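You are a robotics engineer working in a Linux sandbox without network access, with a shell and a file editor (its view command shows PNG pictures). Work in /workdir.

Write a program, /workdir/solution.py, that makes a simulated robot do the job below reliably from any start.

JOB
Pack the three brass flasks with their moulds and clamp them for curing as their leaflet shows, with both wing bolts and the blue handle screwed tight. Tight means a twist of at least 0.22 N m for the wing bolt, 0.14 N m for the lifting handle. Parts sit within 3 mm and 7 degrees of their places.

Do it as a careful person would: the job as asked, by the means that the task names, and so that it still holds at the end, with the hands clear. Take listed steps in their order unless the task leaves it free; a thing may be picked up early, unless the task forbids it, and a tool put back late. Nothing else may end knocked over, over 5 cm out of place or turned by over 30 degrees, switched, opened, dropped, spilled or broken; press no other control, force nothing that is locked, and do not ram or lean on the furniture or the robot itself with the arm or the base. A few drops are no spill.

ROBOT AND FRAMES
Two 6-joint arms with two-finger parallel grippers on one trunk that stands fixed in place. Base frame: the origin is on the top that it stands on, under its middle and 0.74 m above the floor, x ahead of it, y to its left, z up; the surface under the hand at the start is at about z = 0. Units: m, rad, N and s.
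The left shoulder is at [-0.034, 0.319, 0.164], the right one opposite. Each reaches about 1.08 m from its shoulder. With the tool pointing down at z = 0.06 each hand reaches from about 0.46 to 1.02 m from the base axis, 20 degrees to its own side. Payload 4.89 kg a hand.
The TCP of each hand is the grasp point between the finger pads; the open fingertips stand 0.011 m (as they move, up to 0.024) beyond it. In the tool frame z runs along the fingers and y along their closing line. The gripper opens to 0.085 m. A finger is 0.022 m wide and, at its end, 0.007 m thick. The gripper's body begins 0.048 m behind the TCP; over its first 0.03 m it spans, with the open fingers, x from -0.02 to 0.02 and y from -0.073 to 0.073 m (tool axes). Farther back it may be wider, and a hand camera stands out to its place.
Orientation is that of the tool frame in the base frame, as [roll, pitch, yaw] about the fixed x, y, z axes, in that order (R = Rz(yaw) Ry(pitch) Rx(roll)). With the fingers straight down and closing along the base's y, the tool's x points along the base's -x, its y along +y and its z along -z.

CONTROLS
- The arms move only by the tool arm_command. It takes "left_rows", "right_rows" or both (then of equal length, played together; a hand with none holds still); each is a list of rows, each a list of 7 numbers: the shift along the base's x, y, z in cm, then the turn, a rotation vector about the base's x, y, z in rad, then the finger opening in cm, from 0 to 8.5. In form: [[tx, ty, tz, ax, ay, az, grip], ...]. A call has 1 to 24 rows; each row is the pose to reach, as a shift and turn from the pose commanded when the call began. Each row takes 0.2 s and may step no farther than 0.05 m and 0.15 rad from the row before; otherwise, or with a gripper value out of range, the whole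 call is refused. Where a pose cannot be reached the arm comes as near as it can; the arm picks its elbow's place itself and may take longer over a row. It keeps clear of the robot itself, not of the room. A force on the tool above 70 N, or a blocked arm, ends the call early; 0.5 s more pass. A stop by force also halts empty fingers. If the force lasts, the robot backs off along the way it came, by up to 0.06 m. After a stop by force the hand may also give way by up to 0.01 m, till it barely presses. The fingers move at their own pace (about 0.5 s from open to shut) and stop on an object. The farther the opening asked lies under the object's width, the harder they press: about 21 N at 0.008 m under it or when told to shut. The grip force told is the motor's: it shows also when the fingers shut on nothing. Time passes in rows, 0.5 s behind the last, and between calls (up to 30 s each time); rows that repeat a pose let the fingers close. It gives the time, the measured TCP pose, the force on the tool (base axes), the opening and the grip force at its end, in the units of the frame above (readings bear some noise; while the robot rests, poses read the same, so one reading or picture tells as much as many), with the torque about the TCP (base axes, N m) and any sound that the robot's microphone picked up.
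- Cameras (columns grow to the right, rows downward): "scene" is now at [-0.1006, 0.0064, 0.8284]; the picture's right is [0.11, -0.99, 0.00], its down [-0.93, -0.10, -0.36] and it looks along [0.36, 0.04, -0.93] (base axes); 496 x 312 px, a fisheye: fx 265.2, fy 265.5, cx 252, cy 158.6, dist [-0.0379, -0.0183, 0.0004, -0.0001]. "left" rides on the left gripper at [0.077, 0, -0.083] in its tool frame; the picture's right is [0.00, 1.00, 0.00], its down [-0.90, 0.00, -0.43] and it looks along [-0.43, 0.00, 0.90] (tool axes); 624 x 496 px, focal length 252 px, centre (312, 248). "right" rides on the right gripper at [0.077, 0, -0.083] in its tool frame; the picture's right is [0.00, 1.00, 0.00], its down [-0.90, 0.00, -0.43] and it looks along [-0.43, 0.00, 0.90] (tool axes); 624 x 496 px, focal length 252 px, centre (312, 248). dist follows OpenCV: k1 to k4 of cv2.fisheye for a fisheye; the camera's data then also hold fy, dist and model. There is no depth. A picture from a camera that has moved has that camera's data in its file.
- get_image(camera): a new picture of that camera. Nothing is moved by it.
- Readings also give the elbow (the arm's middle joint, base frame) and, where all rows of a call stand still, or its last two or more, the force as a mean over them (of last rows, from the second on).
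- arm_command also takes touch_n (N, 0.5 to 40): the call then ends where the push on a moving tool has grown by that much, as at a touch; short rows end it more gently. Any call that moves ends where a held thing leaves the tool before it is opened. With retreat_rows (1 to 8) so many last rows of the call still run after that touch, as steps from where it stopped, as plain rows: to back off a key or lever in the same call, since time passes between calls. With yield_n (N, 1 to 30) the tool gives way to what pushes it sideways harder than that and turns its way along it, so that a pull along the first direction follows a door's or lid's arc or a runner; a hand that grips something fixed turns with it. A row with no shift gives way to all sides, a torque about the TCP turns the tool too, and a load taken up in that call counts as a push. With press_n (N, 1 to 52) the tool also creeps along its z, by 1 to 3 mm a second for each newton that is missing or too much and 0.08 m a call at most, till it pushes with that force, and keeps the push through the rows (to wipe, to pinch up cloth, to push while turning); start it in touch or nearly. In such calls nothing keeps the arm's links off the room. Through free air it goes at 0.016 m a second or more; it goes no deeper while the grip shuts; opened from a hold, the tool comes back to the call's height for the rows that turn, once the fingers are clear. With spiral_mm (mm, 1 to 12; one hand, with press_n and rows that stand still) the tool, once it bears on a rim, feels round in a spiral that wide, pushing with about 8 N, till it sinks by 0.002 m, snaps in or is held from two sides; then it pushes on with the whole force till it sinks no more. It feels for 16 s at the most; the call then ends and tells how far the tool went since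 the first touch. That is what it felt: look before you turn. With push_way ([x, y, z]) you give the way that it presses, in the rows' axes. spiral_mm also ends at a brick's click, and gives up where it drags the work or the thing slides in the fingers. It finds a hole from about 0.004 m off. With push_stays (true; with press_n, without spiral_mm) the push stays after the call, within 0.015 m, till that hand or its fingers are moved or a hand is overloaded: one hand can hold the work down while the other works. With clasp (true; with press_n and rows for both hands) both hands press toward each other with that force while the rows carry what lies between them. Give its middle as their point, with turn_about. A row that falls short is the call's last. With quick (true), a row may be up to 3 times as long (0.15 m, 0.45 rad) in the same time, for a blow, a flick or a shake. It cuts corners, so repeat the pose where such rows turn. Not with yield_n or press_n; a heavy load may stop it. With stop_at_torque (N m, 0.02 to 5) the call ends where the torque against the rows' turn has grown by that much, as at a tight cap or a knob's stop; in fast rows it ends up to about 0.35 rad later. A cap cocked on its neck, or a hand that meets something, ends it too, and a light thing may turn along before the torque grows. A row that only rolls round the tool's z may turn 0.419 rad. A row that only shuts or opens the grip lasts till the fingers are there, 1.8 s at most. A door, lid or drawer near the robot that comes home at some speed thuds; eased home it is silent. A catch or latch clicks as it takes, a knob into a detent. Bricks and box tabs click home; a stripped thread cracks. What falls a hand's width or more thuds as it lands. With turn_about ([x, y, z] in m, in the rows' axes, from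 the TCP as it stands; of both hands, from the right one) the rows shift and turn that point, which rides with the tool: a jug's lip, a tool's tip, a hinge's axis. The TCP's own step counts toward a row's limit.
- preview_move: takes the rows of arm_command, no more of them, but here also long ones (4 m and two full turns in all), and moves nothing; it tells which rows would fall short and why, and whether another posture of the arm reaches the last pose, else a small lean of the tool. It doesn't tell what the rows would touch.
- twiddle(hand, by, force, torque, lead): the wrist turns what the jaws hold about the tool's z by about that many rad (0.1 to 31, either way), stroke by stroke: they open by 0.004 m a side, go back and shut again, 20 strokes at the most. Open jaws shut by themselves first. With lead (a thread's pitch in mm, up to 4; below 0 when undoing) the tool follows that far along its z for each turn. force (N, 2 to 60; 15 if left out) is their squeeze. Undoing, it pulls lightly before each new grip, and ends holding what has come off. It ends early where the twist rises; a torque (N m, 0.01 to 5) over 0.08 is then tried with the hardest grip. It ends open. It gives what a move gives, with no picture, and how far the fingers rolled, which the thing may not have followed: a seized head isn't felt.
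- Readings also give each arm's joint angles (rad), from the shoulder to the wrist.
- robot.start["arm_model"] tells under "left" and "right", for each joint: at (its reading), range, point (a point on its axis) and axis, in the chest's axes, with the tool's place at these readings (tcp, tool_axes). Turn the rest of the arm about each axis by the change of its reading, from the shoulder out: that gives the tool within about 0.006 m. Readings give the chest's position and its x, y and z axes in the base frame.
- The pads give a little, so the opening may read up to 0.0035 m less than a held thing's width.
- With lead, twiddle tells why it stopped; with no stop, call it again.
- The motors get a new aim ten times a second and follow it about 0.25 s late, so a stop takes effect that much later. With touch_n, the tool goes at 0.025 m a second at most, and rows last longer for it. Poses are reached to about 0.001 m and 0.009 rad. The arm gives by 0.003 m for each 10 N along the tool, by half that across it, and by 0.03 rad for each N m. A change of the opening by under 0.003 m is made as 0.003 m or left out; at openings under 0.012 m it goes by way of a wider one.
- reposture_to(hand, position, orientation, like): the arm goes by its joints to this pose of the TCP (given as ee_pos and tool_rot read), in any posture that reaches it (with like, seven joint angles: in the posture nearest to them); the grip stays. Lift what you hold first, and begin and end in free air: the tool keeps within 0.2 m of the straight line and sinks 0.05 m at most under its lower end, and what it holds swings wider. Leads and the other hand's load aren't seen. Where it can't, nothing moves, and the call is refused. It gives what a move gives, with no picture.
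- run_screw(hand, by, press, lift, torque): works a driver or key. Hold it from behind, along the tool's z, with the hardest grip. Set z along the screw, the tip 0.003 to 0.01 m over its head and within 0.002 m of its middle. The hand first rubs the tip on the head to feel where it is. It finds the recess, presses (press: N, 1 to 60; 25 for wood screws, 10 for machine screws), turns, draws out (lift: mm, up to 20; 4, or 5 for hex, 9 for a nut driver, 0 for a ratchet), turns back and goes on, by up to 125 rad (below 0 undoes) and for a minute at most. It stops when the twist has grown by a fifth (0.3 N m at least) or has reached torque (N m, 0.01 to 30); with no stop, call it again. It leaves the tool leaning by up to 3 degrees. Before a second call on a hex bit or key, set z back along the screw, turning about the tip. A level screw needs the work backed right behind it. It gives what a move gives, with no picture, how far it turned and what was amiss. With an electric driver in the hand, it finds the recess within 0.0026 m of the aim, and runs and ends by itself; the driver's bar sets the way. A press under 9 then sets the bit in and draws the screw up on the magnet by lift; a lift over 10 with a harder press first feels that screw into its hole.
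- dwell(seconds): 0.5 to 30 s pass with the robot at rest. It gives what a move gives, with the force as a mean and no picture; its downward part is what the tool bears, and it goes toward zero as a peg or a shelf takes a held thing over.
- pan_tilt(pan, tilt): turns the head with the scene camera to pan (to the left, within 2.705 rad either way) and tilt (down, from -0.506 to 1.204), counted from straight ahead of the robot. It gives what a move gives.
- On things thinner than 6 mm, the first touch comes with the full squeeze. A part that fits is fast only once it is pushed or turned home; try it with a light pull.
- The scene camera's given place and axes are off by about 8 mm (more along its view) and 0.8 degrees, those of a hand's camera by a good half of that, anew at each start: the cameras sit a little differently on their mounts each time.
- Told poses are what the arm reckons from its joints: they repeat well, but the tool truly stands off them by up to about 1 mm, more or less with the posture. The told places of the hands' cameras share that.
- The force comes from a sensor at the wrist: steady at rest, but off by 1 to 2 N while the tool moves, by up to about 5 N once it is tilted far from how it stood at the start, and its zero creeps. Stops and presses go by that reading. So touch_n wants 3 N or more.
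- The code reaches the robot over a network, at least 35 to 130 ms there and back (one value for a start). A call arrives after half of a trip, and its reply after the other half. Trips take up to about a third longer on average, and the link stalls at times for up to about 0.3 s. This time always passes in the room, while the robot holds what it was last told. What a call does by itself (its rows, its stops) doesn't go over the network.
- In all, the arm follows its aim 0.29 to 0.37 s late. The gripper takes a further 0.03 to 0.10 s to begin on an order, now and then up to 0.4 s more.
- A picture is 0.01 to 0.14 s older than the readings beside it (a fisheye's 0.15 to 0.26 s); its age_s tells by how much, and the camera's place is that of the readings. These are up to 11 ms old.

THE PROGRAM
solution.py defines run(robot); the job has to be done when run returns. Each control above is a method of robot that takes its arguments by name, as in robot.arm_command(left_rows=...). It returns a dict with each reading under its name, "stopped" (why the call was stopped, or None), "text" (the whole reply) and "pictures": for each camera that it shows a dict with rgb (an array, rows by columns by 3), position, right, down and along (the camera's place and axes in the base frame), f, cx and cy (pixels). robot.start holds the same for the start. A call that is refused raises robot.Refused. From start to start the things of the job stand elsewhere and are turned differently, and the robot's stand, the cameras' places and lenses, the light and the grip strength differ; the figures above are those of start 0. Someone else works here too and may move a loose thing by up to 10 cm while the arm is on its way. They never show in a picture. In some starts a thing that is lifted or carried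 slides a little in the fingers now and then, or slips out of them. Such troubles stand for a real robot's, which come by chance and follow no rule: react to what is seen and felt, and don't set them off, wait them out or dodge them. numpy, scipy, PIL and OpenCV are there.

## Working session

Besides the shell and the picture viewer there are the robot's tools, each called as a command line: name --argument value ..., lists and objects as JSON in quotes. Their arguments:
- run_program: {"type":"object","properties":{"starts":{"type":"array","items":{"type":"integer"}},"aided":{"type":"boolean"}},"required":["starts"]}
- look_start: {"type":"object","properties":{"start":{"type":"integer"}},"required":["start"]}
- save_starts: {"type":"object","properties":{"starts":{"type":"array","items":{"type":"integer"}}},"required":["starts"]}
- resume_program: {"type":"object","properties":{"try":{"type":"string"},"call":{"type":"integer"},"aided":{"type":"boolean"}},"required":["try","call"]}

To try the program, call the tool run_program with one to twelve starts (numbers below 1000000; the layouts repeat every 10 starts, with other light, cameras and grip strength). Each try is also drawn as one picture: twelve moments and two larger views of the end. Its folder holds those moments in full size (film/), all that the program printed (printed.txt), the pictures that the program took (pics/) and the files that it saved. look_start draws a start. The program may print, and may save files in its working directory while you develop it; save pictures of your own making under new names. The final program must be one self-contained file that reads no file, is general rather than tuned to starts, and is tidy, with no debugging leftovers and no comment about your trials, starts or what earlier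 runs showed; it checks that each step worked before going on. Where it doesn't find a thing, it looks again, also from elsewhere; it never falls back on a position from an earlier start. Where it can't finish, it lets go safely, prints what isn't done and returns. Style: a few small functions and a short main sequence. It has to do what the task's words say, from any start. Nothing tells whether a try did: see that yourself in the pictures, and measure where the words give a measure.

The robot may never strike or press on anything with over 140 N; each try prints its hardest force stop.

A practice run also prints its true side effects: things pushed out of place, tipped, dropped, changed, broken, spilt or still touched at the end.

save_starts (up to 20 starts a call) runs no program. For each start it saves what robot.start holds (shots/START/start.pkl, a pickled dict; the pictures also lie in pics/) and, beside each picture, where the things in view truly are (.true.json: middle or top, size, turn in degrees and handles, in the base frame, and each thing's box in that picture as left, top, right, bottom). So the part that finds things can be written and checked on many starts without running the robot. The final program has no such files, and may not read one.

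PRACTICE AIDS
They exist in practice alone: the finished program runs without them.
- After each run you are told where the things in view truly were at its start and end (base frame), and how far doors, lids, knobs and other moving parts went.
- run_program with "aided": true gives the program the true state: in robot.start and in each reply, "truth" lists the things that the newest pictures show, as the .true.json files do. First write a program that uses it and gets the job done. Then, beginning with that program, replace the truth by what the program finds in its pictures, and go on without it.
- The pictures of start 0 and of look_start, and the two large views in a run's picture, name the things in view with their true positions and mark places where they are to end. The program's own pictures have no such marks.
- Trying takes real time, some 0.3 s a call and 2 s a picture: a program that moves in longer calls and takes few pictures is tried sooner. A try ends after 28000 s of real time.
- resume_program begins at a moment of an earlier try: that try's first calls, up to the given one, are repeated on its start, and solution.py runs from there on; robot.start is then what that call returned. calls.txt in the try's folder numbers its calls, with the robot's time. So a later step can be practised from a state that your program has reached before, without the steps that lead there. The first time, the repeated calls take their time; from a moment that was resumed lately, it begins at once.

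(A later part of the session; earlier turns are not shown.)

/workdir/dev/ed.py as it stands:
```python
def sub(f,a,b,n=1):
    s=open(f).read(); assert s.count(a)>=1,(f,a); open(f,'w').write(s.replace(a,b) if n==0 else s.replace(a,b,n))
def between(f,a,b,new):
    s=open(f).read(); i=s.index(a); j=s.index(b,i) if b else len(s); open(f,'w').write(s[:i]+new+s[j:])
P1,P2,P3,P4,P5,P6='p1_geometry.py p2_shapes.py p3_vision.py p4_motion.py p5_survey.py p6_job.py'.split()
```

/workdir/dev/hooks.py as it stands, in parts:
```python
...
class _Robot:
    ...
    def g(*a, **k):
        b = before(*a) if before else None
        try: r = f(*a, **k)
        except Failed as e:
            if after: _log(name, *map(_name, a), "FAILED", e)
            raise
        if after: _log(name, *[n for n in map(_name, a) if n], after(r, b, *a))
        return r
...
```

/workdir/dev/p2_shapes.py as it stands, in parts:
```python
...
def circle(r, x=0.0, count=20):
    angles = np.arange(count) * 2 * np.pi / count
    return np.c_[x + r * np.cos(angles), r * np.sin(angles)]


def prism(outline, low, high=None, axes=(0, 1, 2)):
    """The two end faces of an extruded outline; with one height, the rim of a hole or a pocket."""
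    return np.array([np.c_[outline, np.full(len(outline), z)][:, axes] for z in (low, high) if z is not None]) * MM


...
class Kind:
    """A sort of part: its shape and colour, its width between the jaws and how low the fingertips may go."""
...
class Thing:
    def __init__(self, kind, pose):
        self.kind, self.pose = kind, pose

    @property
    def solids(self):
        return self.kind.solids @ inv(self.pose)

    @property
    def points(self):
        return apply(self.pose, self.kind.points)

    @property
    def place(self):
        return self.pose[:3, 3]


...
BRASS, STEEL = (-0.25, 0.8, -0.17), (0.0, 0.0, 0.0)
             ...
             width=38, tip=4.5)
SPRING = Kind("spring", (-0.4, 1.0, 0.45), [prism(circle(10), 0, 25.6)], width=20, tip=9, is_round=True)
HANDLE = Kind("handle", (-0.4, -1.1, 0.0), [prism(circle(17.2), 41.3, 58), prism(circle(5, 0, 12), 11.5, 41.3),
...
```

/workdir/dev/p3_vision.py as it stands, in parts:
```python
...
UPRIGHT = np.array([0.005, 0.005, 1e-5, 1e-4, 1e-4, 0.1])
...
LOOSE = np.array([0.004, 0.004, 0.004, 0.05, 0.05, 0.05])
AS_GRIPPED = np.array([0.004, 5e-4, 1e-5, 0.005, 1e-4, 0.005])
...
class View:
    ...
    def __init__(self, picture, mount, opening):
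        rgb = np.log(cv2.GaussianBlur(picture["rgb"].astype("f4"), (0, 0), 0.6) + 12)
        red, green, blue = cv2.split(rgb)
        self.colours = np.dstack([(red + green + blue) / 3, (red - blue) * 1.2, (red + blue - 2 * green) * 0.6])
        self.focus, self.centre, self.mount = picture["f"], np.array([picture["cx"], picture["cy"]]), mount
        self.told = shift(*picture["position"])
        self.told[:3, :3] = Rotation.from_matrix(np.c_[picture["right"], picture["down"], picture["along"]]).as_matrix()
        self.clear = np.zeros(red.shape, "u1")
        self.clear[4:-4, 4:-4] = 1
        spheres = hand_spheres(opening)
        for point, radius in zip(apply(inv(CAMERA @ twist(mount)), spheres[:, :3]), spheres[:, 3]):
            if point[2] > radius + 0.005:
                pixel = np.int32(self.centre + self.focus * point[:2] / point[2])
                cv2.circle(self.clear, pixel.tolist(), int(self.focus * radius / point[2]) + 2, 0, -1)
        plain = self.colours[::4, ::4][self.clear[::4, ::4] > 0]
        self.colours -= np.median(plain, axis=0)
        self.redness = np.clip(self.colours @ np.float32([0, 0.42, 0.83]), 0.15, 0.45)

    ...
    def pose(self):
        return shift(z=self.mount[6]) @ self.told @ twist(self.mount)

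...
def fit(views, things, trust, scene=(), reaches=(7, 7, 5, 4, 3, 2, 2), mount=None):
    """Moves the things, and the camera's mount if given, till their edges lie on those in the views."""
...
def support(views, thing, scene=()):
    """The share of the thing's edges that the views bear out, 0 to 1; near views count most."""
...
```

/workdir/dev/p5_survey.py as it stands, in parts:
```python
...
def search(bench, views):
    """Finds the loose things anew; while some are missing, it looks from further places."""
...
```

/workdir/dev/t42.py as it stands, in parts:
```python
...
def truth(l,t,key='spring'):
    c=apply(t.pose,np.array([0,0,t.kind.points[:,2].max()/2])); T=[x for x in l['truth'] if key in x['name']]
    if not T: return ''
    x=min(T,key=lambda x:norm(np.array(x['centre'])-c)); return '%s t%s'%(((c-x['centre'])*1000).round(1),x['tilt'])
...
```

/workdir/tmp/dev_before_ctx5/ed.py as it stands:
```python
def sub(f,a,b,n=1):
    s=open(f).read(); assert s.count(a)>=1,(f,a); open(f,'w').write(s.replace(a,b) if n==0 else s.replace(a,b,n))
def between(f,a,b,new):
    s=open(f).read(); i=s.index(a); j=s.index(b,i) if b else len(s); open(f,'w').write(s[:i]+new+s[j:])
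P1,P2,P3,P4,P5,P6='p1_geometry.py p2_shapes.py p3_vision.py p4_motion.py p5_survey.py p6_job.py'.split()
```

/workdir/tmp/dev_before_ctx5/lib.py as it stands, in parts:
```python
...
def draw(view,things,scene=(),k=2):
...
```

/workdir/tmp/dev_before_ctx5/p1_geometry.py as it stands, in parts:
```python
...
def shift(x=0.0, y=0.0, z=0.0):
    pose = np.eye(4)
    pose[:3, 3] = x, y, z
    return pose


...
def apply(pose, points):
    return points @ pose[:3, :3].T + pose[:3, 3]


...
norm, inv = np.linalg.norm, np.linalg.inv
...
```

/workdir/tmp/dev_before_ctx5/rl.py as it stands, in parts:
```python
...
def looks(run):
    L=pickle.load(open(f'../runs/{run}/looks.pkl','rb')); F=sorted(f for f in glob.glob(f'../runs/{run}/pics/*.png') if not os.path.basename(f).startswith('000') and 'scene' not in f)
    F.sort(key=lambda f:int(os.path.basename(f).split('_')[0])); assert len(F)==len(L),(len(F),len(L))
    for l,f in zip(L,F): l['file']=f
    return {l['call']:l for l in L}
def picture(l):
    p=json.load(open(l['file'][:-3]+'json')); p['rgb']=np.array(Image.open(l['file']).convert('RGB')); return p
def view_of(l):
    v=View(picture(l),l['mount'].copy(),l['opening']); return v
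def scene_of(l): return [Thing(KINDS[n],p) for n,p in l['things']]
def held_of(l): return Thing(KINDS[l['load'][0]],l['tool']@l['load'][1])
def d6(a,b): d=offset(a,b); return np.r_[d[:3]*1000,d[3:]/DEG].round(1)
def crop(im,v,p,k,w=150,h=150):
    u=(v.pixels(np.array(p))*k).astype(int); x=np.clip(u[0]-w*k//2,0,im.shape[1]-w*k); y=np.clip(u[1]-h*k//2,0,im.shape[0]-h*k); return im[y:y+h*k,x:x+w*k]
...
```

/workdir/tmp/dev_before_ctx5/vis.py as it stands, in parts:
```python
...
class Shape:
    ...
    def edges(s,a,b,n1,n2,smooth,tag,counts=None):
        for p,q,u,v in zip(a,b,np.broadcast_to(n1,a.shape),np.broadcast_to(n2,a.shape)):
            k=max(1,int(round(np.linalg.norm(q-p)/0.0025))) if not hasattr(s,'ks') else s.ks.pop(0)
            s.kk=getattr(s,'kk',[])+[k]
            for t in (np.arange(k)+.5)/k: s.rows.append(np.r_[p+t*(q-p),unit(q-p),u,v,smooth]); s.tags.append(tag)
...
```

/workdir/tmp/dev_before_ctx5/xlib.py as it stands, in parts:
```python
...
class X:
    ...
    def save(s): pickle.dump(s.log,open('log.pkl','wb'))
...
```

```bash
cd /workdir/dev; sed -i 's/\[prism(circle(10), 0, 25.6)\]/[prism(circle(10.3), 2.8, 25)]/' p2_shapes.py; grep -h "sight_load" ../runs/026_start*/log.txt | wc -l; for r in ../runs/026_start* ../runs/022_start*; do grep "sight_load" $r/log.txt | grep -v spring | python3 -c "
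import sys,re
for l in sys.stdin:
    m=re.search(r's ([\d.]+)/([\d.]+) slid \[([^\]]*)\]',l)
    if not m: print('$r'[8:],l.strip()); continue
    a,b=float(m[1]),float(m[2]); v=[float(x) for x in m[3].split()]
    if b>a+.1 and (abs(v[2])>1.5 or abs(v[4])>2) or abs(v[0])>1.3 or a<.5: print('$r'[8:],l.strip())
"; done
```

```text
229
026_start10 101  217.8 sight_load upper half s 0.64/0.68 slid [-1.6  0.1 -0.   0.1  0. ] (free [-2.  -0.8 -0.5]) err [-0.  -1.4  0.2] yaw 0.1 tilt 0
026_start13 279  505.6 sight_load handle s 0.71/0.80 slid [-1.5  0.1  0.  -0.1 -0. ] (free [-0.5  1.1  0. ])
026_start14 78  156.8 sight_load upper half s 0.52/0.66 slid [-1.5 -0.1 -1.3 -0.   0.7] (free [-1.5 -1.3  0.7]) err [-0.4 -0.5 -0.6] yaw 0.0 tilt 1
026_start14 104  197.6 sight_load lower half s 0.40/0.64 slid [ 0.1 -0.  -5.3  0.   0.6] (free [ 0.1 -5.3  0.6]) err [-0.6 -0.   0.3] yaw 0.1 tilt 1
026_start14 118  222.5 sight_load blue mould s 0.40/0.77 slid [-0.5 -0.  -3.6 -0.  -0.1] (free [-0.5 -3.6 -0.1]) err [-0.6  1.4 -0.4] yaw -0.4 tilt 0
026_start15 91  178.8 sight_load  lid FAILED the lid has shifted in the fingers
026_start15 120  233.2 sight_load  lid FAILED the lid has shifted in the fingers
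026_start15 149  287.6 sight_load  lid FAILED the lid has shifted in the fingers
026_start15 179  343.0 sight_load lid s 0.32/0.48 slid [  8.2   0.6  -0.   -0.  -19.3] (free [  8.2  -0.  -19.3]) err [-0.8  4.3 -0.2] yaw -0.4 tilt 25
026_start15 194  365.3 sight_load lower half s 0.46/0.69 slid [ 0.2  0.2 -7.3  0.1  0.8] (free [ 0.2 -7.3  0.8]) err [ 0.5 -1.1 -0.3] yaw -0.3 tilt 0
026_start15 260  473.4 sight_load lower half s 0.46/0.70 slid [-0.5 -0.1 -6.7  0.1  0.5] (free [-0.5 -6.7  0.5]) err [-0.   0.3 -0.8] yaw 0.6 tilt 0
026_start15 265  480.9 sight_load lower half s 0.62/0.73 slid [ 0.5 -0.   0.3  0.  -2.2] (free [ 0.5  0.3 -2.2]) err [-0.2 -0.4 -1. ] yaw 0.3 tilt 2
026_start15 293  523.8 sight_load blue mould s 0.47/0.76 slid [ 0.1  0.  -3.5 -0.  -1.2] (free [ 0.1 -3.5 -1.2]) err [ 0.1 -0.4 -1.1] yaw -0.0 tilt 1
026_start15 331  583.2 sight_load lid s 0.64/0.81 slid [-0.3  0.  -0.1 -0.1  2.1] (free [-0.3 -0.1  2.1]) err [ 0.  -1.   0.4] yaw -0.1 tilt 2
026_start15 350  610.8 sight_load lower half s 0.57/0.68 slid [-0.7  0.1 -1.   0.1  3.4] (free [-0.7 -1.   3.4]) err [ 0.9 -0.6 -0.8] yaw -0.2 tilt 2
026_start15 401  689.1 sight_load lid s 0.63/0.80 slid [-0.4  0.  -0.3 -0.   2.2] (free [-0.4 -0.3  2.2]) err [ 0.2 -1.1 -0.1] yaw -0.3 tilt 2
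026_start15 442  750.1 sight_load pressure plate s 0.48/0.75 slid [ 0.   0.  -4.2 -0.1  1.6] (free [ 0.  -4.2  1.6]) err [ 0.3  0.1 -0.9] yaw -0.2 tilt 3
026_start15 491  841.5 sight_load handle s 0.63/0.86 slid [-2.   0.  -0.5  0.1  2. ] (free [-2.  -0.5  2. ])
026_start17 81  169.1 sight_load upper half s 0.53/0.68 slid [-1.9  0.2 -1.8 -0.   1.3] (free [-1.9 -1.8  1.3]) err [ 0.7 -0.3 -1.5] yaw 0.6 tilt 0
026_start18 51  117.2 sight_load lower half s 0.57/0.70 slid [-1.6  0.1 -1.3 -0.   0.2] (free [-1.6 -1.3  0.2]) err [-0.5  2.3 -1.5] yaw 0.5 tilt 0
026_start18 132  249.2 sight_load upper half s 0.58/0.75 slid [-0.8  0.1 -1.7 -0.1  1.1] (free [-0.8 -1.7  1.1]) err [-1.1  1.2 -1.5] yaw 0.5 tilt 0
026_start5 93  180.8 sight_load  lid FAILED the lid has shifted in the fingers
026_start5 123  236.2 sight_load  lid FAILED the lid has shifted in the fingers
026_start5 152  291.4 sight_load lid s 0.41/0.73 slid [  2.7  -0.    0.3  -0.4 -18.4] (free [  2.7   0.3 -18.4]) err [-0.3 -1.1  0.5] yaw -0.0 tilt 18
026_start5 195  357.3 sight_load upper half s 0.62/0.73 slid [-1.1  0.  -1.7  0.   1.4] (free [-1.1 -1.7  1.4]) err [-0.1 -0.1 -1.8] yaw 0.3 tilt 0
026_start5 266  467.3 sight_load lid s 0.42/0.76 slid [ 0.5  0.  -3.3 -0.   0.6] (free [ 0.5 -3.3  0.6]) err [-0.1 -1.2 -0.8] yaw 0.4 tilt 0
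026_start8 165  313.6 sight_load lid s 0.40/0.74 slid [ 0.1  0.3 -3.8 -0.1  0.5] (free [ 0.1 -3.8  0.5]) err [-0.6 -0.1 -0.1] yaw 0.7 tilt 0
022_start0 119  250.7 sight_load left s 0.45/0.77 slid [-0.5 -0.1 -2.6 -0.1  0.4] (free [-0.5 -2.6  0.4]) miss [-0.1 -0.2  0.7] err [-0.3 -1.4  0.4] yaw -0.3 tilt 0
022_start0 146  302.4 sight_load left s 0.64/0.77 slid [-3.  -0.  -4.1  0.  19.2] (free [-3.  -4.1 19.2]) miss [-0.  -0.1 -0.2] err [-0.1 -0.8 -4.9] yaw -0.1 tilt 0
022_start0 151  309.8 sight_load left s 0.57/0.82 slid [  0.8  -0.1   5.1   0.  -13.5] (free [  0.8   5.1 -13.5]) miss [-0.1 -0.6  0.8] err [-1.  -0.9 -0.4] yaw 0.0 tilt 14
022_start0 207  399.9 sight_load left s 0.70/0.83 slid [-3.3 -0.2 -2.9 -0.  17.6] (free [-3.3 -2.9 17.6]) miss [-0.3  0.2  0. ] err [ 0.2 -0.3 -3.4] yaw 0.2 tilt 0
022_start0 212  407.2 sight_load left s 0.72/0.83 slid [-1.3  0.  -0.1  0.   3.6] (free [-1.3 -0.1  3.6]) miss [-0.   0.2  0.1] err [-0.6  0.6 -3.8] yaw -0.2 tilt 15
022_start0 217  414.2 sight_load left s 0.63/0.81 slid [-0.   0.2  2.3 -0.  -2.8] (free [-0.   2.3 -2.8]) miss [ 0.2 -0.1  0.7] err [-1.   0.5 -2.6] yaw 0.4 tilt 14
022_start2 234  386.5 sight_load left s 0.62/0.74 slid [-1.8  0.2  0.8 -0.1  4.8] (free [-1.8  0.8  4.8]) miss [0.4 0.1 0.4] err [0.4 0.3 0.1] yaw -38.1 tilt 0
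022_start3 121  219.1 sight_load left s 0.37/0.82 slid [-2.   0.3 -4.1 -0.1 13.2] (free [-2.  -4.1 13.2]) miss [ 0.2 -0.5 -0.2] err [ 0.7  2.6 -1.7] yaw 0.5 tilt 3
022_start3 175  302.6 sight_load left s 0.68/0.85 slid [-4.2 -0.  -4.2 -0.  19.9] (free [-4.2 -4.2 19.9]) miss [-0.1  0.2 -0. ] err [ 0.6  0.9 -4.9] yaw 0.1 tilt 1
022_start3 190  323.6 sight_load left s 0.60/0.83 slid [-3.7  0.  -1.3 -0.  12.1] (free [-3.7 -1.3 12.1]) miss [0.4 0.  0.2] err [ 0.4  0.  -5.3] yaw -0.6 tilt 11
022_start3 195  330.6 sight_load left s 0.69/0.80 slid [-0.   0.   1.1  0.  -3.3] (free [-0.   1.1 -3.3]) miss [ 0.2 -0.1  0.7] err [ 0.5 -0.6 -3.9] yaw -0.7 tilt 20
022_start5 65  133.7 sight_load left s 0.69/0.80 slid [ 0.6 -0.2  0.5 -0.  -3.2] (free [ 0.6  0.5 -3.2]) miss [-0.4 -0.5  0. ] err [-0.5  0.1  0.8] yaw 0.2 tilt 0
022_start5 104  193.6 sight_load left FAILED the lid has shifted in the fingers
022_start5 134  247.4 sight_load left s 0.34/0.76 slid [  2.7  -0.1   1.   -0.3 -17.3] (free [  2.7   1.  -17.3]) miss [-0.4  0.1  0. ] err [-0.1 -1.5 -0. ] yaw -0.3 tilt 17
022_start5 186  337.1 sight_load left s 0.52/0.75 slid [ 0.9 -0.1 -1.   0.  -4.2] (free [ 0.9 -1.  -4.2]) miss [-0.5  0.  -0.2] err [ 0.2 -0.4  0.8] yaw 0.2 tilt 1
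022_start5 191  344.1 sight_load left s 0.51/0.74 slid [ 0.6 -0.  -0.2  0.  -2.3] (free [ 0.6 -0.2 -2.3]) miss [ 0.1 -0.4  0.3] err [ 0.1 -0.2  1.2] yaw 0.5 tilt 1
022_start5 250  433.2 sight_load left s 0.43/0.69 slid [ 0.6 -0.   2.2  0.  -1.4] (free [ 0.6  2.2 -1.4]) miss [-0.2  0.4 -0.1] err [-0.1 -1.   2.1] yaw 0.3 tilt 1
022_start5 270  460.9 sight_load left s 0.53/0.67 slid [ 1.2  0.1 -2.6  0.  -5.6] (free [ 1.2 -2.6 -5.6]) miss [-0.6  0.1 -0.2] err [-0.3 -0.1 -0.8] yaw 0.4 tilt 0
022_start5 275  467.7 sight_load left s 0.38/0.71 slid [-1.9 -0.   3.   0.1  8.9] (free [-1.9  3.   8.9]) miss [ 0.5 -0.  -0.1] err [ 0.2 -0.   1.9] yaw 0.3 tilt 11
022_start6 75  162.0 sight_load left s 0.60/0.76 slid [-1.8  0.3 -1.6  0.   1.5] (free [-1.8 -1.6  1.5]) miss [-0.1  0.8 -0.4] err [-0.1  1.  -1.7] yaw 0.2 tilt 0
022_start6 157  318.6 sight_load left s 0.65/0.75 slid [-4.7  0.2 -4.2  0.  19.8] (free [-4.7 -4.2 19.8]) miss [-0.2  0.1  0.3] err [-0.4 -0.4 -5.5] yaw 0.2 tilt 0
022_start6 215  413.2 sight_load left s 0.64/0.81 slid [-4.4  0.3 -5.1 -0.  20.3] (free [-4.4 -5.1 20.3]) miss [ 0.1 -0.3 -0.1] err [-0. -1. -6.] yaw 0.1 tilt 0
022_start6 335  618.3 sight_load left s 0.64/0.81 slid [-4.6  0.2 -4.   0.  20.7] (free [-4.6 -4.  20.7]) miss [-0.2  0.1 -0.1] err [-0.8 -0.2 -5.9] yaw 0.3 tilt 1
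022_start6 365  670.1 sight_load left s 0.67/0.82 slid [-4.4  0.3 -4.8  0.  20.6] (free [-4.4 -4.8 20.6]) miss [ 0.7  0.2 -0. ] err [-0.1 -0.6 -5.6] yaw 0.5 tilt 0
022_start6 422  759.6 sight_load left s 0.69/0.84 slid [-4.1  0.3 -4.6  0.  20.4] (free [-4.1 -4.6 20.4]) miss [ 0.1  0.  -0.4] err [-0.  -1.2 -5.8] yaw 0.6 tilt 0
022_start6 480  850.7 sight_load left s 0.70/0.82 slid [-4.3  0.3 -4.3 -0.  20.3] (free [-4.3 -4.3 20.3]) miss [-0.3  0.1 -0.1] err [-0.7 -0.7 -5.1] yaw 0.5 tilt 0
022_start6 538  941.2 sight_load left s 0.69/0.83 slid [-4.3  0.2 -4.6  0.  20.6] (free [-4.3 -4.6 20.6]) miss [ 0.   0.4 -0.3] err [-0.3 -1.2 -5.6] yaw 0.6 tilt 0
022_start6 596 1031.8 sight_load left s 0.69/0.81 slid [-4.2  0.3 -5.   0.  20.4] (free [-4.2 -5.  20.4]) miss [-0.3  0.1 -0.3] err [-0.7 -0.9 -5. ] yaw 0.5 tilt 0
022_start9 191  336.8 sight_load left s 0.61/0.79 slid [-5.7  0.2 -5.2  0.  22.5] (free [-5.7 -5.2 22.5]) miss [-0.  -0.5 -0.2] err [-0.3 -1.  -6.3] yaw 0.1 tilt 0
022_start9 248  426.9 sight_load left s 0.63/0.79 slid [-4.9  0.1 -5.6 -0.  21.5] (free [-4.9 -5.6 21.5]) miss [ 0.3 -0.4  0. ] err [-0.2 -1.1 -5.4] yaw -0.2 tilt 0
022_start9 307  519.6 sight_load left s 0.65/0.77 slid [-5.1  0.2 -5.2 -0.  21.5] (free [-5.1 -5.2 21.5]) miss [-0.2 -0.1 -0.8] err [-0.7 -0.7 -5.9] yaw 0.5 tilt 0
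022_start9 364  607.7 sight_load left s 0.64/0.77 slid [-5.2  0.1 -5.2 -0.  21.5] (free [-5.2 -5.2 21.5]) miss [ 0.2 -0.1  0. ] err [-0.5 -0.6 -5.9] yaw -0.5 tilt 0
022_start9 421  694.9 sight_load left s 0.66/0.80 slid [-5.2  0.1 -5.7  0.  22.5] (free [-5.2 -5.7 22.5]) miss [-0.2 -0.8 -0.3] err [-0.7 -0.7 -5.9] yaw 0.5 tilt 0
022_start9 478  782.9 sight_load left s 0.65/0.77 slid [-5.1  0.1 -5.1 -0.  21.5] (free [-5.1 -5.1 21.5]) miss [-0.2 -0.5 -0.3] err [-0.6 -0.6 -6.3] yaw -0.1 tilt 0
```

```bash
cd /workdir/runs; for r in 026_start*; do echo "== $r"; grep -E "^ *[0-9]+ +[0-9.]+ (tighten|install (pressure|handle|wing)|sight_bolt|refit base|set_down.* (True|False).*miss.*)" $r/log.txt | awk '/install pressure/{f=1} f' | grep -v set_down | cut -c13-210 | head -14; done
```

```text
== 026_start10
install pressure plate lid 9.05 on carrier [-0.6 -0.3  0.3] on base [  -0.7   -0.5 -179.6]
refit base 0.3 s 0.72 moved [-0.1  0.1 -0.3] err [-0.4  0.4  0.2] yaw 0.1 tilt 0
refit base 0.3 s 0.89 moved [ 0.5  0.1 -0. ] err [0.1 0.5 0.2] yaw 0.1 tilt 0
refit base 0.3 s 0.64 moved [-0.3 -0.4  0.2] err [-0.2  0.   0.2] yaw 0.2 tilt 0
refit base 0.3 s 0.95 moved [0.6 0.1 0. ] err [0.4 0.2 0.2] yaw 0.3 tilt 0
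refit base 0.3 s 0.91 moved [-0.5  0.3  0. ] err [-0.1  0.5  0.2] yaw 0.3 tilt 0
refit base 0.3 s 0.90 moved [ 0.1 -0.2 -0.1] err [-0.   0.3  0.2] yaw 0.2 tilt 0
install handle pressure plate 11.8 on carrier [  0.2  -0.8 -33.4] on base [ -1.1  -0.6 147.3]
tighten handle 0.22 base 289,-143 26:1,0/0 39:1,0/0 51:1,-1/0 69:1,0/0 82:1,0/0 94:1,0/0 112:0,-1/-1 125:1,-1/0 137:1,-1/0 151:0,0/0
sight_bolt left s 0.81 change [ 0.8 -3.6 -0.  -1.3 -0.2 -0.1] other right 
refit base 0.3 s 0.73 moved [-0.6 -0.6  0.1] err [-0.6 -0.3  0.2] yaw 0.3 tilt 0
install wing bolt base 58 -60 on carrier [ 4.9 61.3  0.3] on base [ 4.9 61.3  0.3]
sight_bolt left s 0.92 change [ 0.3  2.2  0.   1.3 -0.2  0.1] other right 
install wing bolt base 58 60 on carrier [ -4.6 -59.3 179.2] on base [ -4.6 -59.3 179.2]
== 026_start11
install pressure plate lid 9.05 on carrier [ 0.   0.2 -0.1] on base [   0.    -0.5 -180. ]
refit base 0.3 s 0.81 moved [-0.2  0.2 -0.1] err [-0.5  0.5  0.2] yaw 0.3 tilt 0
refit base 0.3 s 0.83 moved [ 0.1 -0.3 -0. ] err [-0.5  0.2  0.2] yaw 0.3 tilt 0
refit base 0.3 s 0.97 moved [0.1 0.6 0. ] err [-0.3  0.8  0.2] yaw 0.3 tilt 0
refit base 0.3 s 0.97 moved [ 0.2 -0.1 -0.1] err [-0.1  0.6  0.2] yaw 0.2 tilt 0
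install handle pressure plate 11.8 on carrier [  0.2  -1.  -32.4] on base [  0.6  -1.2 148. ]
tighten handle 0.22 base 268,-152 26:0,0/0 39:0,-1/0 51:0,-1/0 69:0,-1/0 82:0,-1/-1 94:1,-1/0 112:0,-1/0 125:0,-1/0 137:0,-1/0 151:1,0/-2
sight_bolt left s 0.80 change [-0.1 -2.1 -0.  -0.6 -0.1 -0. ] other right 
refit base 0.3 s 0.89 moved [-0.7 -0.2  0.3] err [-0.8  0.4  0.2] yaw 0.5 tilt 0
install wing bolt base 58 -60 on carrier [ 2.  60.   0.3] on base [ 2.  60.   0.3]
sight_bolt left s 0.64 change [ 0.6  1.7  0.   0.4 -0.2 -0. ] other right 
install wing bolt base 58 60 on carrier [  -1.2  -60.4 -179.6] on base [  -1.2  -60.4 -179.6]
tighten wing bolt 0.14 base 267,-152 26:0,-1/-1 39:0,-1/-1 51:1,-1/-1 69:1,-1/-1 82:1,-1/-1 94:2,-2/0 112:1,-1/-1 125:1,-2/-1 137:1,-1/0 151:0,1/0
tighten wing bolt 0.32 base 267,-152 26:0,-1/-1 39:0,-1/-1 51:1,-1/-1 69:1,-1/-1 82:1,-1/-1 94:2,-2/0 112:1,-1/-1 125:1,-2/-1 137:1,-1/0 151:0,1/0
== 026_start12
install pressure plate lid 9.05 on carrier [-0.6  0.9  0.5] on base [  0.1   1.1 179.9]
refit base 0.3 s 0.82 moved [0.3 0.9 0.1] err [ 0.9 -0.6  0.2] yaw 0.6 tilt 0
refit base 0.3 s 0.82 moved [-0.1 -0.2  0.1] err [ 0.8 -0.8  0.2] yaw 0.7 tilt 0
== 026_start13
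install pressure plate lid 9.05 on carrier [ 0.  -0.2  0.3] on base [ 0.1 -0.1  0.4]
refit base 0.3 s 0.80 moved [-0.5  0.7  0.7] err [0.9 0.6 0.2] yaw -0.2 tilt 0
refit base 0.3 s 0.84 moved [-0.1  0.1 -0.1] err [0.8 0.7 0.2] yaw -0.2 tilt 0
refit base 0.3 s 0.85 moved [ 0.1 -0.3  0.2] err [0.9 0.3 0.2] yaw -0.0 tilt 0
refit base 0.3 s 0.85 moved [-0.1 -0.  -0.1] err [0.8 0.3 0.2] yaw -0.1 tilt 0
install handle pressure plate 11.8 on carrier [ -0.1  -1.2 178.8] on base [ -0.   -1.4 178.6]
tighten handle 0.22 base 286,-160 26:1,0/0 39:1,-1/0 51:1,-1/0 69:0,0/-1 82:1,-1/-1 94:1,-1/-1 112:1,-1/-1 125:1,-2/-1 137:1,-1/-1 151:1,-2/-4
sight_bolt left s 0.82 change [ 1.5 -3.5  0.  -1.4 -3.1  0.2] other right 
== 026_start14
install pressure plate lid 9.05 on carrier [-0.4  0.9  0.7] on base [  -0.     0.9 -179. ]
refit base 0.3 s 0.80 moved [-0.1  1.3  1.1] err [-0.6  0.2  0.2] yaw 0.0 tilt 0
refit base 0.3 s 0.79 moved [ 0.   0.2 -0.2] err [-0.6  0.5  0.2] yaw -0.1 tilt 0
== 026_start15
install pressure plate lid 9.05 on carrier [1.2 0.1 0.1] on base [  1.6  -1.2 179.7]
refit base 0.3 s 0.77 moved [ 0.2 -0.4 -0.7] err [ 0.3 -0.3  0.2] yaw -0.4 tilt 0
refit base 0.3 s 0.70 moved [-0.  -0.1  0. ] err [ 0.3 -0.5  0.2] yaw -0.4 tilt 0
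refit base 0.3 s 0.73 moved [ 0.2 -0.   0.2] err [ 0.4 -0.5  0.2] yaw -0.1 tilt 0
refit base 0.3 s 0.81 moved [-0.4 -0.1 -0.1] err [ 0.1 -0.6  0.2] yaw -0.2 tilt 0
refit base 0.3 s 0.75 moved [ 0.1 -4.1  0.7] err [ 0.2 -4.7  0.2] yaw 0.5 tilt 0
install handle pressure plate 11.8 on carrier [ 0.2 -0.2  3.6] on base [   2.     5.6 -177.2]
tighten handle 0.22 base 265,-161 26:0,0/-1 39:0,0/-1 53:1,-5/-1 71:0,-3/-2 84:0,-2/-1 96:1,-1/-1 114:1,1/-2 127:2,1/-2 139:2,1/-2 153:3,1/-5
sight_bolt left s 0.87 change [ 1.   4.2  0.   1.7 -0.4  0. ] other right 
refit base 0.3 s 0.68 moved [-0.2  3.4 -0.8] err [-0.  -1.3  0.2] yaw -0.4 tilt 0
refit base 0.3 s 0.62 moved [-0.  -0.5 -0.2] err [-0.  -1.7  0.2] yaw -0.5 tilt 0
install wing bolt base 58 -60 on carrier [  -4.1   64.1 -179.2] on base [  -4.1   64.1 -179.2]
sight_bolt left s 0.87 change [ 0.6  4.8  0.1  1.5 -0.3  0. ] other right 
sight_bolt left s 0.88 change [ 0.2 -1.7  0.1  0.  -0.1 -0. ] other right 
== 026_start16
install pressure plate lid 9.05 on carrier [-0.3  0.9 -0.1] on base [ -0.1   0.9 179.6]
refit base 0.3 s 0.53 moved [ 0.2  1.2 -0.4] err [ 0.3 -0.6  0.2] yaw 0.2 tilt 0
refit base 0.3 s 0.56 moved [0.1 0.9 0. ] err [ 0.3 -0.8  0.2] yaw 0.1 tilt 0
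refit base 0.3 s 0.55 moved [-0.1  1.   0.1] err [ 0.1 -0.6  0.2] yaw 0.2 tilt 0
refit base 0.3 s 0.55 moved [0.1 1.  0. ] err [ 0.2 -0.5  0.2] yaw 0.2 tilt 0
refit base 0.3 s 0.52 moved [-0.1  0.8  0.1] err [ 0.1 -0.5  0.2] yaw 0.2 tilt 0
== 026_start17
install pressure plate lid 9.05 on carrier [ 0.5  0.1 -0. ] on base [   0.1    0.1 -179.2]
refit base 0.3 s 0.67 moved [-0.5  0.7  0.1] err [0.3 0.8 0.2] yaw -0.4 tilt 0
refit base 0.3 s 0.74 moved [-0.3  0.1 -0. ] err [-0.   0.9  0.2] yaw -0.4 tilt 0
refit base 0.3 s 0.67 moved [ 0.3  0.1 -0. ] err [0.3 1.  0.2] yaw -0.4 tilt 0
refit base 0.3 s 0.71 moved [-0.1 -0.2  0.1] err [0.1 0.8 0.2] yaw -0.2 tilt 0
refit base 0.3 s 0.60 moved [ 0.4  0.2 -0.3] err [0.6 1.1 0.2] yaw -0.5 tilt 0
refit base 0.3 s 0.60 moved [0.1 0.1 0. ] err [0.6 1.1 0.2] yaw -0.5 tilt 0
== 026_start18
install pressure plate lid 9.05 on carrier [ 0.1 -1.1  0.1] on base [   0.5   -0.4 -179.6]
refit base 0.3 s 0.72 moved [-0.2  0.3 -0.4] err [-0.6 -0.   0.2] yaw -0.0 tilt 0
refit base 0.3 s 0.73 moved [-0.1 -0.   0.1] err [-0.7 -0.   0.2] yaw 0.1 tilt 0
refit base 0.3 s 0.88 moved [0.5 0.3 0. ] err [-0.2  0.3  0.2] yaw 0.1 tilt 0
refit base 0.3 s 0.89 moved [-0.  -0.1 -0. ] err [-0.2  0.2  0.2] yaw 0.1 tilt 0
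install handle pressure plate 11.8 on carrier [  0.3  -0.9 -32.5] on base [  0.2  -1.3 148.2]
tighten handle 0.22 base 312,-159 26:0,-1/0 39:0,-1/0 51:1,-1/0 69:1,-2/-1 82:0,-2/-1 94:1,-2/0 112:1,-1/-1 125:1,-1/-1 137:1,-1/0 151:0,-2/-1
sight_bolt left s 0.79 change [-0.9 -3.3  0.  -1.1  0.4 -0. ] other right 
refit base 0.3 s 0.80 moved [-0.1 -0.6 -0.2] err [-0.3 -0.4  0.2] yaw -0.1 tilt 0
install wing bolt base 58 -60 on carrier [ 2.5 61.1 -0.1] on base [ 2.5 61.1 -0.1]
sight_bolt left s 0.74 change [-0.5  0.9  0.   0.4  0.1 -0.1] other right 
install wing bolt base 58 60 on carrier [ -0.8 -60.7 179.4] on base [ -0.8 -60.7 179.4]
tighten wing bolt 0.14 base 312,-159 26:0,-1/0 39:0,-1/0 51:0,-1/0 69:0,-2/-1 82:0,-2/-1 94:1,-2/0 112:0,-1/-1 125:0,-2/0 137:1,-1/0 151:0,0/0
tighten wing bolt 0.32 base 312,-159 26:0,-2/0 39:0,-1/0 51:0,-1/0 69:0,-2/-1 82:0,-2/-1 94:1,-2/0 112:0,-2/-1 125:0,-2/-1 137:1,-1/0 151:0,0/0
== 026_start19
install pressure plate lid 9.05 on carrier [0.  0.9 2.9] on base [   0.7    1.2 -177.2]
refit base 0.3 s 0.57 moved [0.3 1.7 3.3] err [ 1.1 -0.6  0.2] yaw 1.4 tilt 0
refit base 0.3 s 0.88 moved [-1.4  0.5 -0.9] err [-0.3 -0.   0.2] yaw 0.4 tilt 0
refit base 0.3 s 0.82 moved [0.3 0.3 0.1] err [0.  0.3 0.2] yaw 0.5 tilt 0
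install handle pressure plate 11.8 on carrier [-0.7 -0.4 34. ] on base [   1.4   -1.4 -145.7]
tighten handle 0.22 base 263,-154 26:1,0/0 39:1,-1/0 51:0,-1/0 69:1,-1/0 82:1,0/0 94:1,-1/0 112:1,-3/0 125:1,-3/0 137:2,-2/-1 151:2,-1/-6
sight_bolt left s 0.71 change [ 1.7  5.3  0.1  1.7 -2.3  0. ] other right 
refit base 0.3 s 0.62 moved [-0.4 -1.7 -0.5] err [-0.3 -1.4  0.2] yaw 0.0 tilt 0
refit base 0.3 s 0.62 moved [0.4 0.5 0.4] err [ 0.  -0.9  0.2] yaw 0.4 tilt 0
install wing bolt base 58 -60 on carrier [  9.6  61.1 169.3] on base [  9.6  61.1 169.3]
sight_bolt left s 0.69 change [-5.3  4.2  0.   1.1 -1.4  0. ] other right 
sight_bolt left s 0.84 change [-0.5  0.1 -0.   0.2  0.2 -0. ] other right 
sight_bolt left s 0.86 change [-0.3  0.6 -0.   0.2  0.   0. ] other right 
sight_bolt left s 0.84 change [-0.   1.6  0.   0.3 -0.2  0. ] other right 
== 026_start5
install pressure plate lid 9.05 on carrier [-1.  -0.2 -0.4] on base [ -0.1  -0.2 179.7]
refit base 0.3 s 0.76 moved [ 0.6 -0.2  0.2] err [ 0.3 -0.9  0.2] yaw -0.2 tilt 0
refit base 0.3 s 0.84 moved [-0.2  0.2 -0.1] err [ 0.1 -0.7  0.2] yaw -0.3 tilt 0
install handle pressure plate 11.8 on carrier [ 0.1 -1.7  2. ] on base [  -0.2    0.1 -178.3]
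tighten handle 0.22 base 265,-161 26:1,0/-1 39:0,0/-1 51:0,0/-1 69:0,-1/-1 82:0,-1/0 94:0,-1/0 112:0,-1/-1 125:0,-2/-1 137:1,-1/-1 151:1,0/-2
sight_bolt left s 0.83 change [ 1.4  3.5  0.1  1.3 -0.5  0.1] other right 
refit base 0.3 s 0.70 moved [-0.2 -1.  -0.1] err [-0.1 -1.7  0.2] yaw -0.4 tilt 0
refit base 0.3 s 0.72 moved [0.7 1.1 0.3] err [ 0.6 -0.5  0.2] yaw -0.1 tilt 0
install wing bolt base 58 -60 on carrier [ -4.4  63.2 179.9] on base [ -4.4  63.2 179.9]
sight_bolt left s 0.87 change [-0.8  3.2  0.1  0.7  0.2 -0. ] other right 
refit base 0.3 s 0.78 moved [-1.4  9.1 -0.5] err [-0.8  8.5  0.2] yaw -0.6 tilt 0
sight_bolt left s 0.88 change [ 0.2 -7.6 -0.  -2.9 -0.1  0. ] other right 
sight_bolt left s 0.87 change [ 0.1 -7.6 -0.1 -3.  -0.1  0. ] other right 
refit base 0.3 s 0.83 moved [-0.3  5.3 -0.2] err [-1.1 13.8  0.2] yaw -0.9 tilt 0
== 026_start8
install pressure plate lid 9.05 on carrier [-0.8  0.9  0. ] on base [-0.6  0.2 -0. ]
refit base 0.3 s 0.71 moved [ 0.7  0.4 -0.5] err [1.2 0.8 0.2] yaw -0.8 tilt 0
refit base 0.3 s 0.57 moved [-4.1  0.5  4.4] err [-2.9  1.3  0.2] yaw 3.6 tilt 0
refit base 0.3 s 0.83 moved [ 3.4 -1.2 -3.5] err [0.5 0.2 0.2] yaw 0.0 tilt 0
refit base 0.3 s 0.87 moved [-0.2  0.5 -0.1] err [0.2 0.7 0.2] yaw -0.0 tilt 0
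install handle pressure plate 11.8 on carrier [  0.1  -0.7 148.3] on base [ -0.4  -0.8 148.3]
tighten handle 0.22 base 312,-159 26:0,0/0 39:1,0/0 51:1,0/0 69:1,-1/0 82:1,-2/-1 94:1,-1/0 112:1,-2/0 125:2,-2/0 137:1,-2/-1 151:0,-1/-1
sight_bolt left s 0.84 change [-0.3 -2.5  0.1 -1.2  0.2 -0.2] other right 
refit base 0.3 s 0.83 moved [-0.3 -0.1 -0. ] err [-0.1  0.5  0.2] yaw -0.1 tilt 0
install wing bolt base 58 -60 on carrier [ 1.8 60.6  0.4] on base [ 1.8 60.6  0.4]
sight_bolt left s 0.83 change [ 1.  -2.4 -0.  -0.2 -0.5 -0.2] other right 
install wing bolt base 58 60 on carrier [  -1.1  -60.9 -179.7] on base [  -1.1  -60.9 -179.7]
tighten wing bolt 0.14 base 312,-159 26:0,0/-1 39:0,0/0 51:0,0/0 69:0,-1/0 82:0,-1/-1 94:1,-1/0 112:1,-1/0 125:1,-1/0 137:1,-1/-1 151:0,0/0
tighten wing bolt 0.32 base 312,-159 26:0,0/-1 39:0,0/-1 51:0,0/0 69:0,-1/-1 82:0,-1/-1 94:1,-1/0 112:1,-1/-1 125:1,-1/0 137:1,-2/-1 151:0,-1/0
```

```bash
cd /workdir/dev; cat > t44.py <<'E'
from t42 import *
for run in sorted(glob.glob('../runs/026*')):
    run=os.path.basename(run); L=looks(run); ks=sorted(L)
    for i,c in enumerate(ks[1:],1):
        l=L[c]; p=L[ks[i-1]]
        if not(p['load'] and p['load'][0]=='spring' and not l['load'] and c-ks[i-1]<8): continue
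        v=view_of(l); sc=scene_of(l); t=sc[-1]; t.pose=shift(z=.001)@t.pose; a=t.pose
        fit([v],[t],UPRIGHT,sc); s='%.2f %s %s'%(support([v],t,sc),d6(a,t.pose)[:2],truth(l,t))
        t.pose=a; fit([v],[t],LOOSE,sc); s+=' | loose %.2f %s'%(support([v],t,sc),d6(a,t.pose)[:5])
        print(run[4:],c,s)
E
python3 t44.py
```

```text
start10 260 0.42 [ 1.1 -0.9] [ 0.7  0.1 -0.3] t0 | loose 0.81 [ 3.2 -1.3  8.1 -0.6  0.7]
start10 273 0.48 [ 1.9 -0.5] [ 1.4 -0.8 -0.3] t0 | loose 0.80 [ 3.4 -0.2 11.5 -0.  -1.2]
start11 232 0.02 [-1.5 -3.1] [ -3.5 -26.4   2.7] t90 | loose 0.04 [-3.  -3.2  1.2 -0.2  0.2]
start11 246 0.54 [-0.1  0.9] [-0.7  2.1 -0.3] t0 | loose 0.82 [ 0.8  4.4  9.5  0.9 -0.2]
start12 238 0.65 [ 0.3 -0. ] [ 1.2  0.2 -0.3] t0 | loose 0.80 [ 0.4  0.1  8.9  0.3 -0.7]
start12 251 0.00 [-0.  0.] [ 36.7 114.2  -0.3] t0 | loose 0.00 [-0.  0. -0. -0. -0.]
start13 254 0.45 [ 0.3 -1.2] [ 1.3 -0.8 -0.3] t0 | loose 0.64 [-0.8 -3.1  8.9  0.9  0.8]
start13 268 0.32 [0.1 0.7] [-0.1 -2.1 -3.3] t21 | loose 0.64 [-0.5 -2.2 11.7 -3.4  1.8]
start14 258 0.56 [-1.3 -0.9] [-1.  -0.1 -0.3] t0 | loose 0.77 [-2.6 -3.3  5.6 -0.4  0.5]
start14 271 0.00 [-0.  0.] [  2.5 119.9  -0.3] t0 | loose 0.00 [-0.  0.  0. -0. -0.]
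start15 460 0.00 [-0. -0.] [-199.2 -249.2  154.7] t0 | loose 0.00 [-0. -0. -0.  0.  0.]
start15 474 0.37 [-1.7  1.7] [-1.1  0.3  0.7] t2 | loose 0.76 [-4.1  2.8  7.6 -0.4  0.6]
start17 272 0.05 [ 1.8 -3.6] [  7.3 -25.8   2.6] t90 | loose 0.04 [ 1.1 -5.   1.8 -0.4 -0.1]
start18 236 0.09 [ 0.4 -2.8] [ -2.7 -27.8   2.7] t90 | loose 0.09 [ 0.3 -2.5  0.9 -0.1 -0. ]
start18 250 0.00 [-0. -0.]  | loose 0.00 [-0. -0.  0. -0.  0.]
start19 236 0.64 [0.4 1.6] [ 1.3  2.3 -0.3] t0 | loose 0.71 [ 0.3  1.9 11.2  1.6 -0.2]
start19 249 0.35 [-0.6  2. ] [-0.6  2.1 -0.3] t0 | loose 0.64 [-0.7  2.2 12.   1.5  1.2]
start5 300 0.42 [-0.1  1.4] [ 0.1  0.6 -0.3] t0 | loose 0.79 [ 0.   3.6  8.4 -0.8  0.4]
start5 313 0.38 [-2.   1.1] [-1.   0.2 -0.3] t0 | loose 0.80 [-4.6  2.2  9.4  1.2  0.7]
start8 274 0.38 [-0.4 -1. ] [ 0.1 -0.7 -0.3] t0 | loose 0.55 [-0.6 -3.1  8.   0.9  0.9]
start8 307 0.61 [-0.1 -3.3] [ 0.5 -1.4 -0.3] t0 | loose 0.71 [ 0.1 -3.5 12.1 -1.4 -0.5]
```

```bash
cd /workdir/dev; cat > t45.py <<'E'
from t42 import *
ims=[]
for run,c in (('026_start10',260),('026_start10',273),('026_start12',238),('026_start13',268),('026_start8',274),('026_start5',300)):
    L=looks(run); l=L[c]; v=view_of(l); sc=scene_of(l); t=sc[-1]; t.pose=shift(z=.001)@t.pose; P=[sc[i] for i in l['packed']]
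    print((v.pose[:3,3]-t.place)*1000,(l['tool'][:3,3]-t.place)*1000)
    ims.append(crop(draw(v,[t,P[13]],sc,k=4),v,t.points.mean(0),4,110,110))
save(ims)
E
python3 t45.py
```

```text
[ 50.1  -1.3 181.5] [-4.9  0.6 94.8]
[ 37.8  -1.7 186.9] [-7.2  0.2 94.6]
[ 10.6  15.9 205.4] [ -3.3 -11.7  94.1]
[-11.2 -74.5 171.7] [-0.6  0.4 94.2]
[ -2.1 -48.7 195.9] [ 0.1  5.4 95. ]
[ -1.3  54.4 184.8] [ 0.2 -4.2 94.7]
```

View /workdir/tmp/v.png

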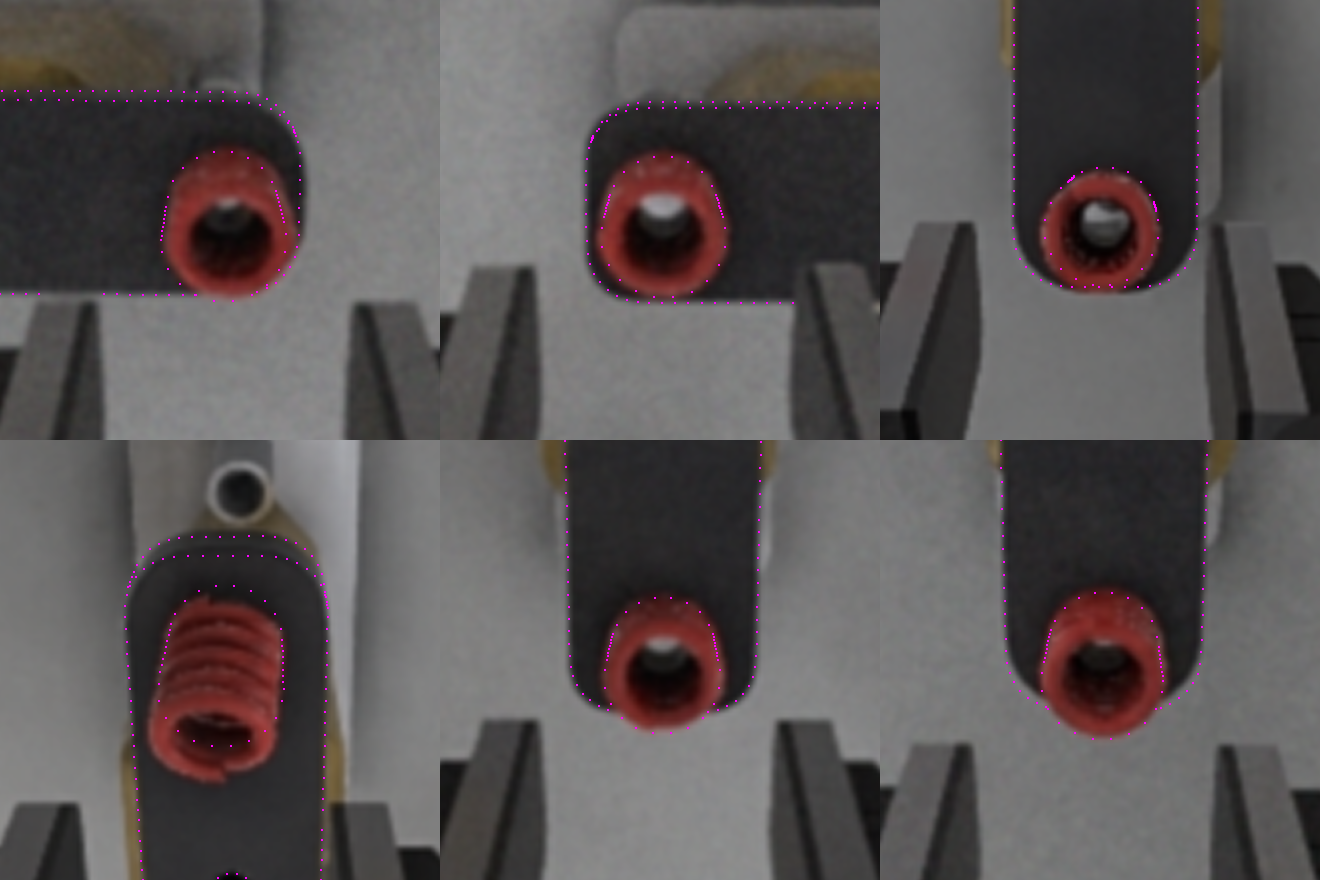

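```bash
cd /workdir/dev; cat > e20.py <<'E'
from ed import *
between(P3,'''        rgb = np.log(''','''        self.focus,''','')
sub(P3,'self.clear = np.zeros(red.shape, "u1")','self.clear = np.zeros(picture["rgb"].shape[:2], "u1")')
between(P3,'''        plain = self.colours''','''
    @property''','''        rgb = np.log(cv2.GaussianBlur(picture["rgb"].astype("f4"), (0, 0), 0.6) + 12)
        red, green, blue = cv2.split(rgb - np.median(rgb[::4, ::4][self.clear[::4, ::4] > 0], axis=0))
        self.colours = np.dstack([(red + green + blue) / 3, (red - blue) * 1.2, (red + blue - 2 * green) * 0.6])
        self.redness = np.clip(np.exp(red) - 1.2 * np.exp(green), 0, 0.35)
''')
E
python3 e20.py; cat > t43.py <<'E'
from t42 import *
D=[];E=[]
for run in sorted(glob.glob('../runs/026*')):
    run=os.path.basename(run); L=looks(run); ks=sorted(L)
    for i,c in enumerate(ks[1:],1):
        l=L[c]; p=L[ks[i-1]]
        if l['load'] and l['load'][0]=='spring' and not p['load']: D.append((p,view_of(p),l,view_of(l)))
        if p['load'] and p['load'][0]=='spring' and not l['load'] and c-ks[i-1]<8:
            t=scene_of(l)[-1]
            if any('spring' in x['name'] and x['tilt']<3 and norm(x['centre']-t.place)<.02 for x in l['truth']): E.append((l,view_of(l)))
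def err(l,t):
    c=apply(t.pose,np.array([0,0,.013])); x=min((x for x in l['truth'] if 'spring' in x['name']),key=lambda x:norm(x['centre']-c)); return l['tool'][:3,0]@((c-x['centre'])*[1,1,0])*1000
for k,top in eval(sys.argv[1]):
 for v in [d[1] for d in D]+[d[3] for d in D]+[e[1] for e in E]:
    c=v.colours; red=c[...,0]+c[...,1]/2.4+c[...,2]/3.6; green=c[...,0]-c[...,2]/1.8; v.redness=np.clip(np.exp(red)-k*np.exp(green),0,top)
 for r,lo,hi in eval(sys.argv[2]):
    K=Kind('s',STEEL,[prism(circle(r),lo,hi)]); K.edges[:,12]=1; SPRING.edges,SPRING.points,SPRING.solids=K.edges,K.points,K.solids
    R=[];Q=[]
    for p,pv,l,v in D:
        sc=scene_of(p); t=min((t for t in sc if t.kind is SPRING),key=lambda t:norm(t.place-p['tool'][:3,3])); fit([pv],[t],UPRIGHT,sc)
        h=held_of(l); a=h.pose; fit([v],[h],AS_GRIPPED)
        R.append([support([pv],t,sc),err(p,t),support([v],h),err(l,h)])
    for l,v in E:
        sc=scene_of(l); t=sc[-1]; t.pose=shift(z=.001)@t.pose; fit([v],[t],UPRIGHT,sc); Q.append([support([v],t,sc),err(l,t)])
    R=np.array(R); Q=np.array(Q); f=lambda g:np.r_[g(R,axis=0),g(Q,axis=0)].round(2).tolist(); print(k,top,r,lo,hi,'mean',f(np.mean),'min',f(np.min)[::2],'sd',f(np.std)[1::2])
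E
python3 t43.py "[(1.2,.35),(1.2,.2),(1.1,.6)]" "[(10.3,2.8,25),(10.6,2.8,25),(10.9,2.8,25)]"
```

```text
1.2 0.35 10.3 2.8 25 mean [0.9, -0.27, 0.61, -0.17, 0.86, -0.01] min [0.7, 0.32, 0.8] sd [0.56, 0.47, 0.56]
1.2 0.35 10.6 2.8 25 mean [0.65, -0.42, 0.46, -0.38, 0.84, -0.15] min [0.39, 0.28, 0.73] sd [0.58, 0.46, 0.58]
1.2 0.35 10.9 2.8 25 mean [0.4, -0.92, 0.35, -0.76, 0.7, -0.37] min [0.17, 0.24, 0.55] sd [0.65, 0.44, 0.7]
1.2 0.2 10.3 2.8 25 mean [0.9, -0.28, 0.63, -0.04, 0.61, 0.52] min [0.79, 0.35, 0.42] sd [0.57, 0.49, 0.61]
1.2 0.2 10.6 2.8 25 mean [0.85, -0.36, 0.5, -0.2, 0.77, 0.22] min [0.59, 0.29, 0.49] sd [0.59, 0.49, 0.57]
1.2 0.2 10.9 2.8 25 mean [0.59, -0.6, 0.36, -0.5, 0.86, 0.03] min [0.28, 0.24, 0.68] sd [0.65, 0.47, 0.55]
1.1 0.6 10.3 2.8 25 mean [0.94, -0.17, 0.67, -0.15, 0.89, -0.05] min [0.87, 0.38, 0.84] sd [0.55, 0.46, 0.55]
1.1 0.6 10.6 2.8 25 mean [0.72, -0.26, 0.54, -0.31, 0.85, -0.16] min [0.59, 0.35, 0.73] sd [0.55, 0.45, 0.58]
1.1 0.6 10.9 2.8 25 mean [0.43, -0.65, 0.39, -0.62, 0.66, -0.41] min [0.26, 0.3, 0.53] sd [0.56, 0.43, 0.66]
```

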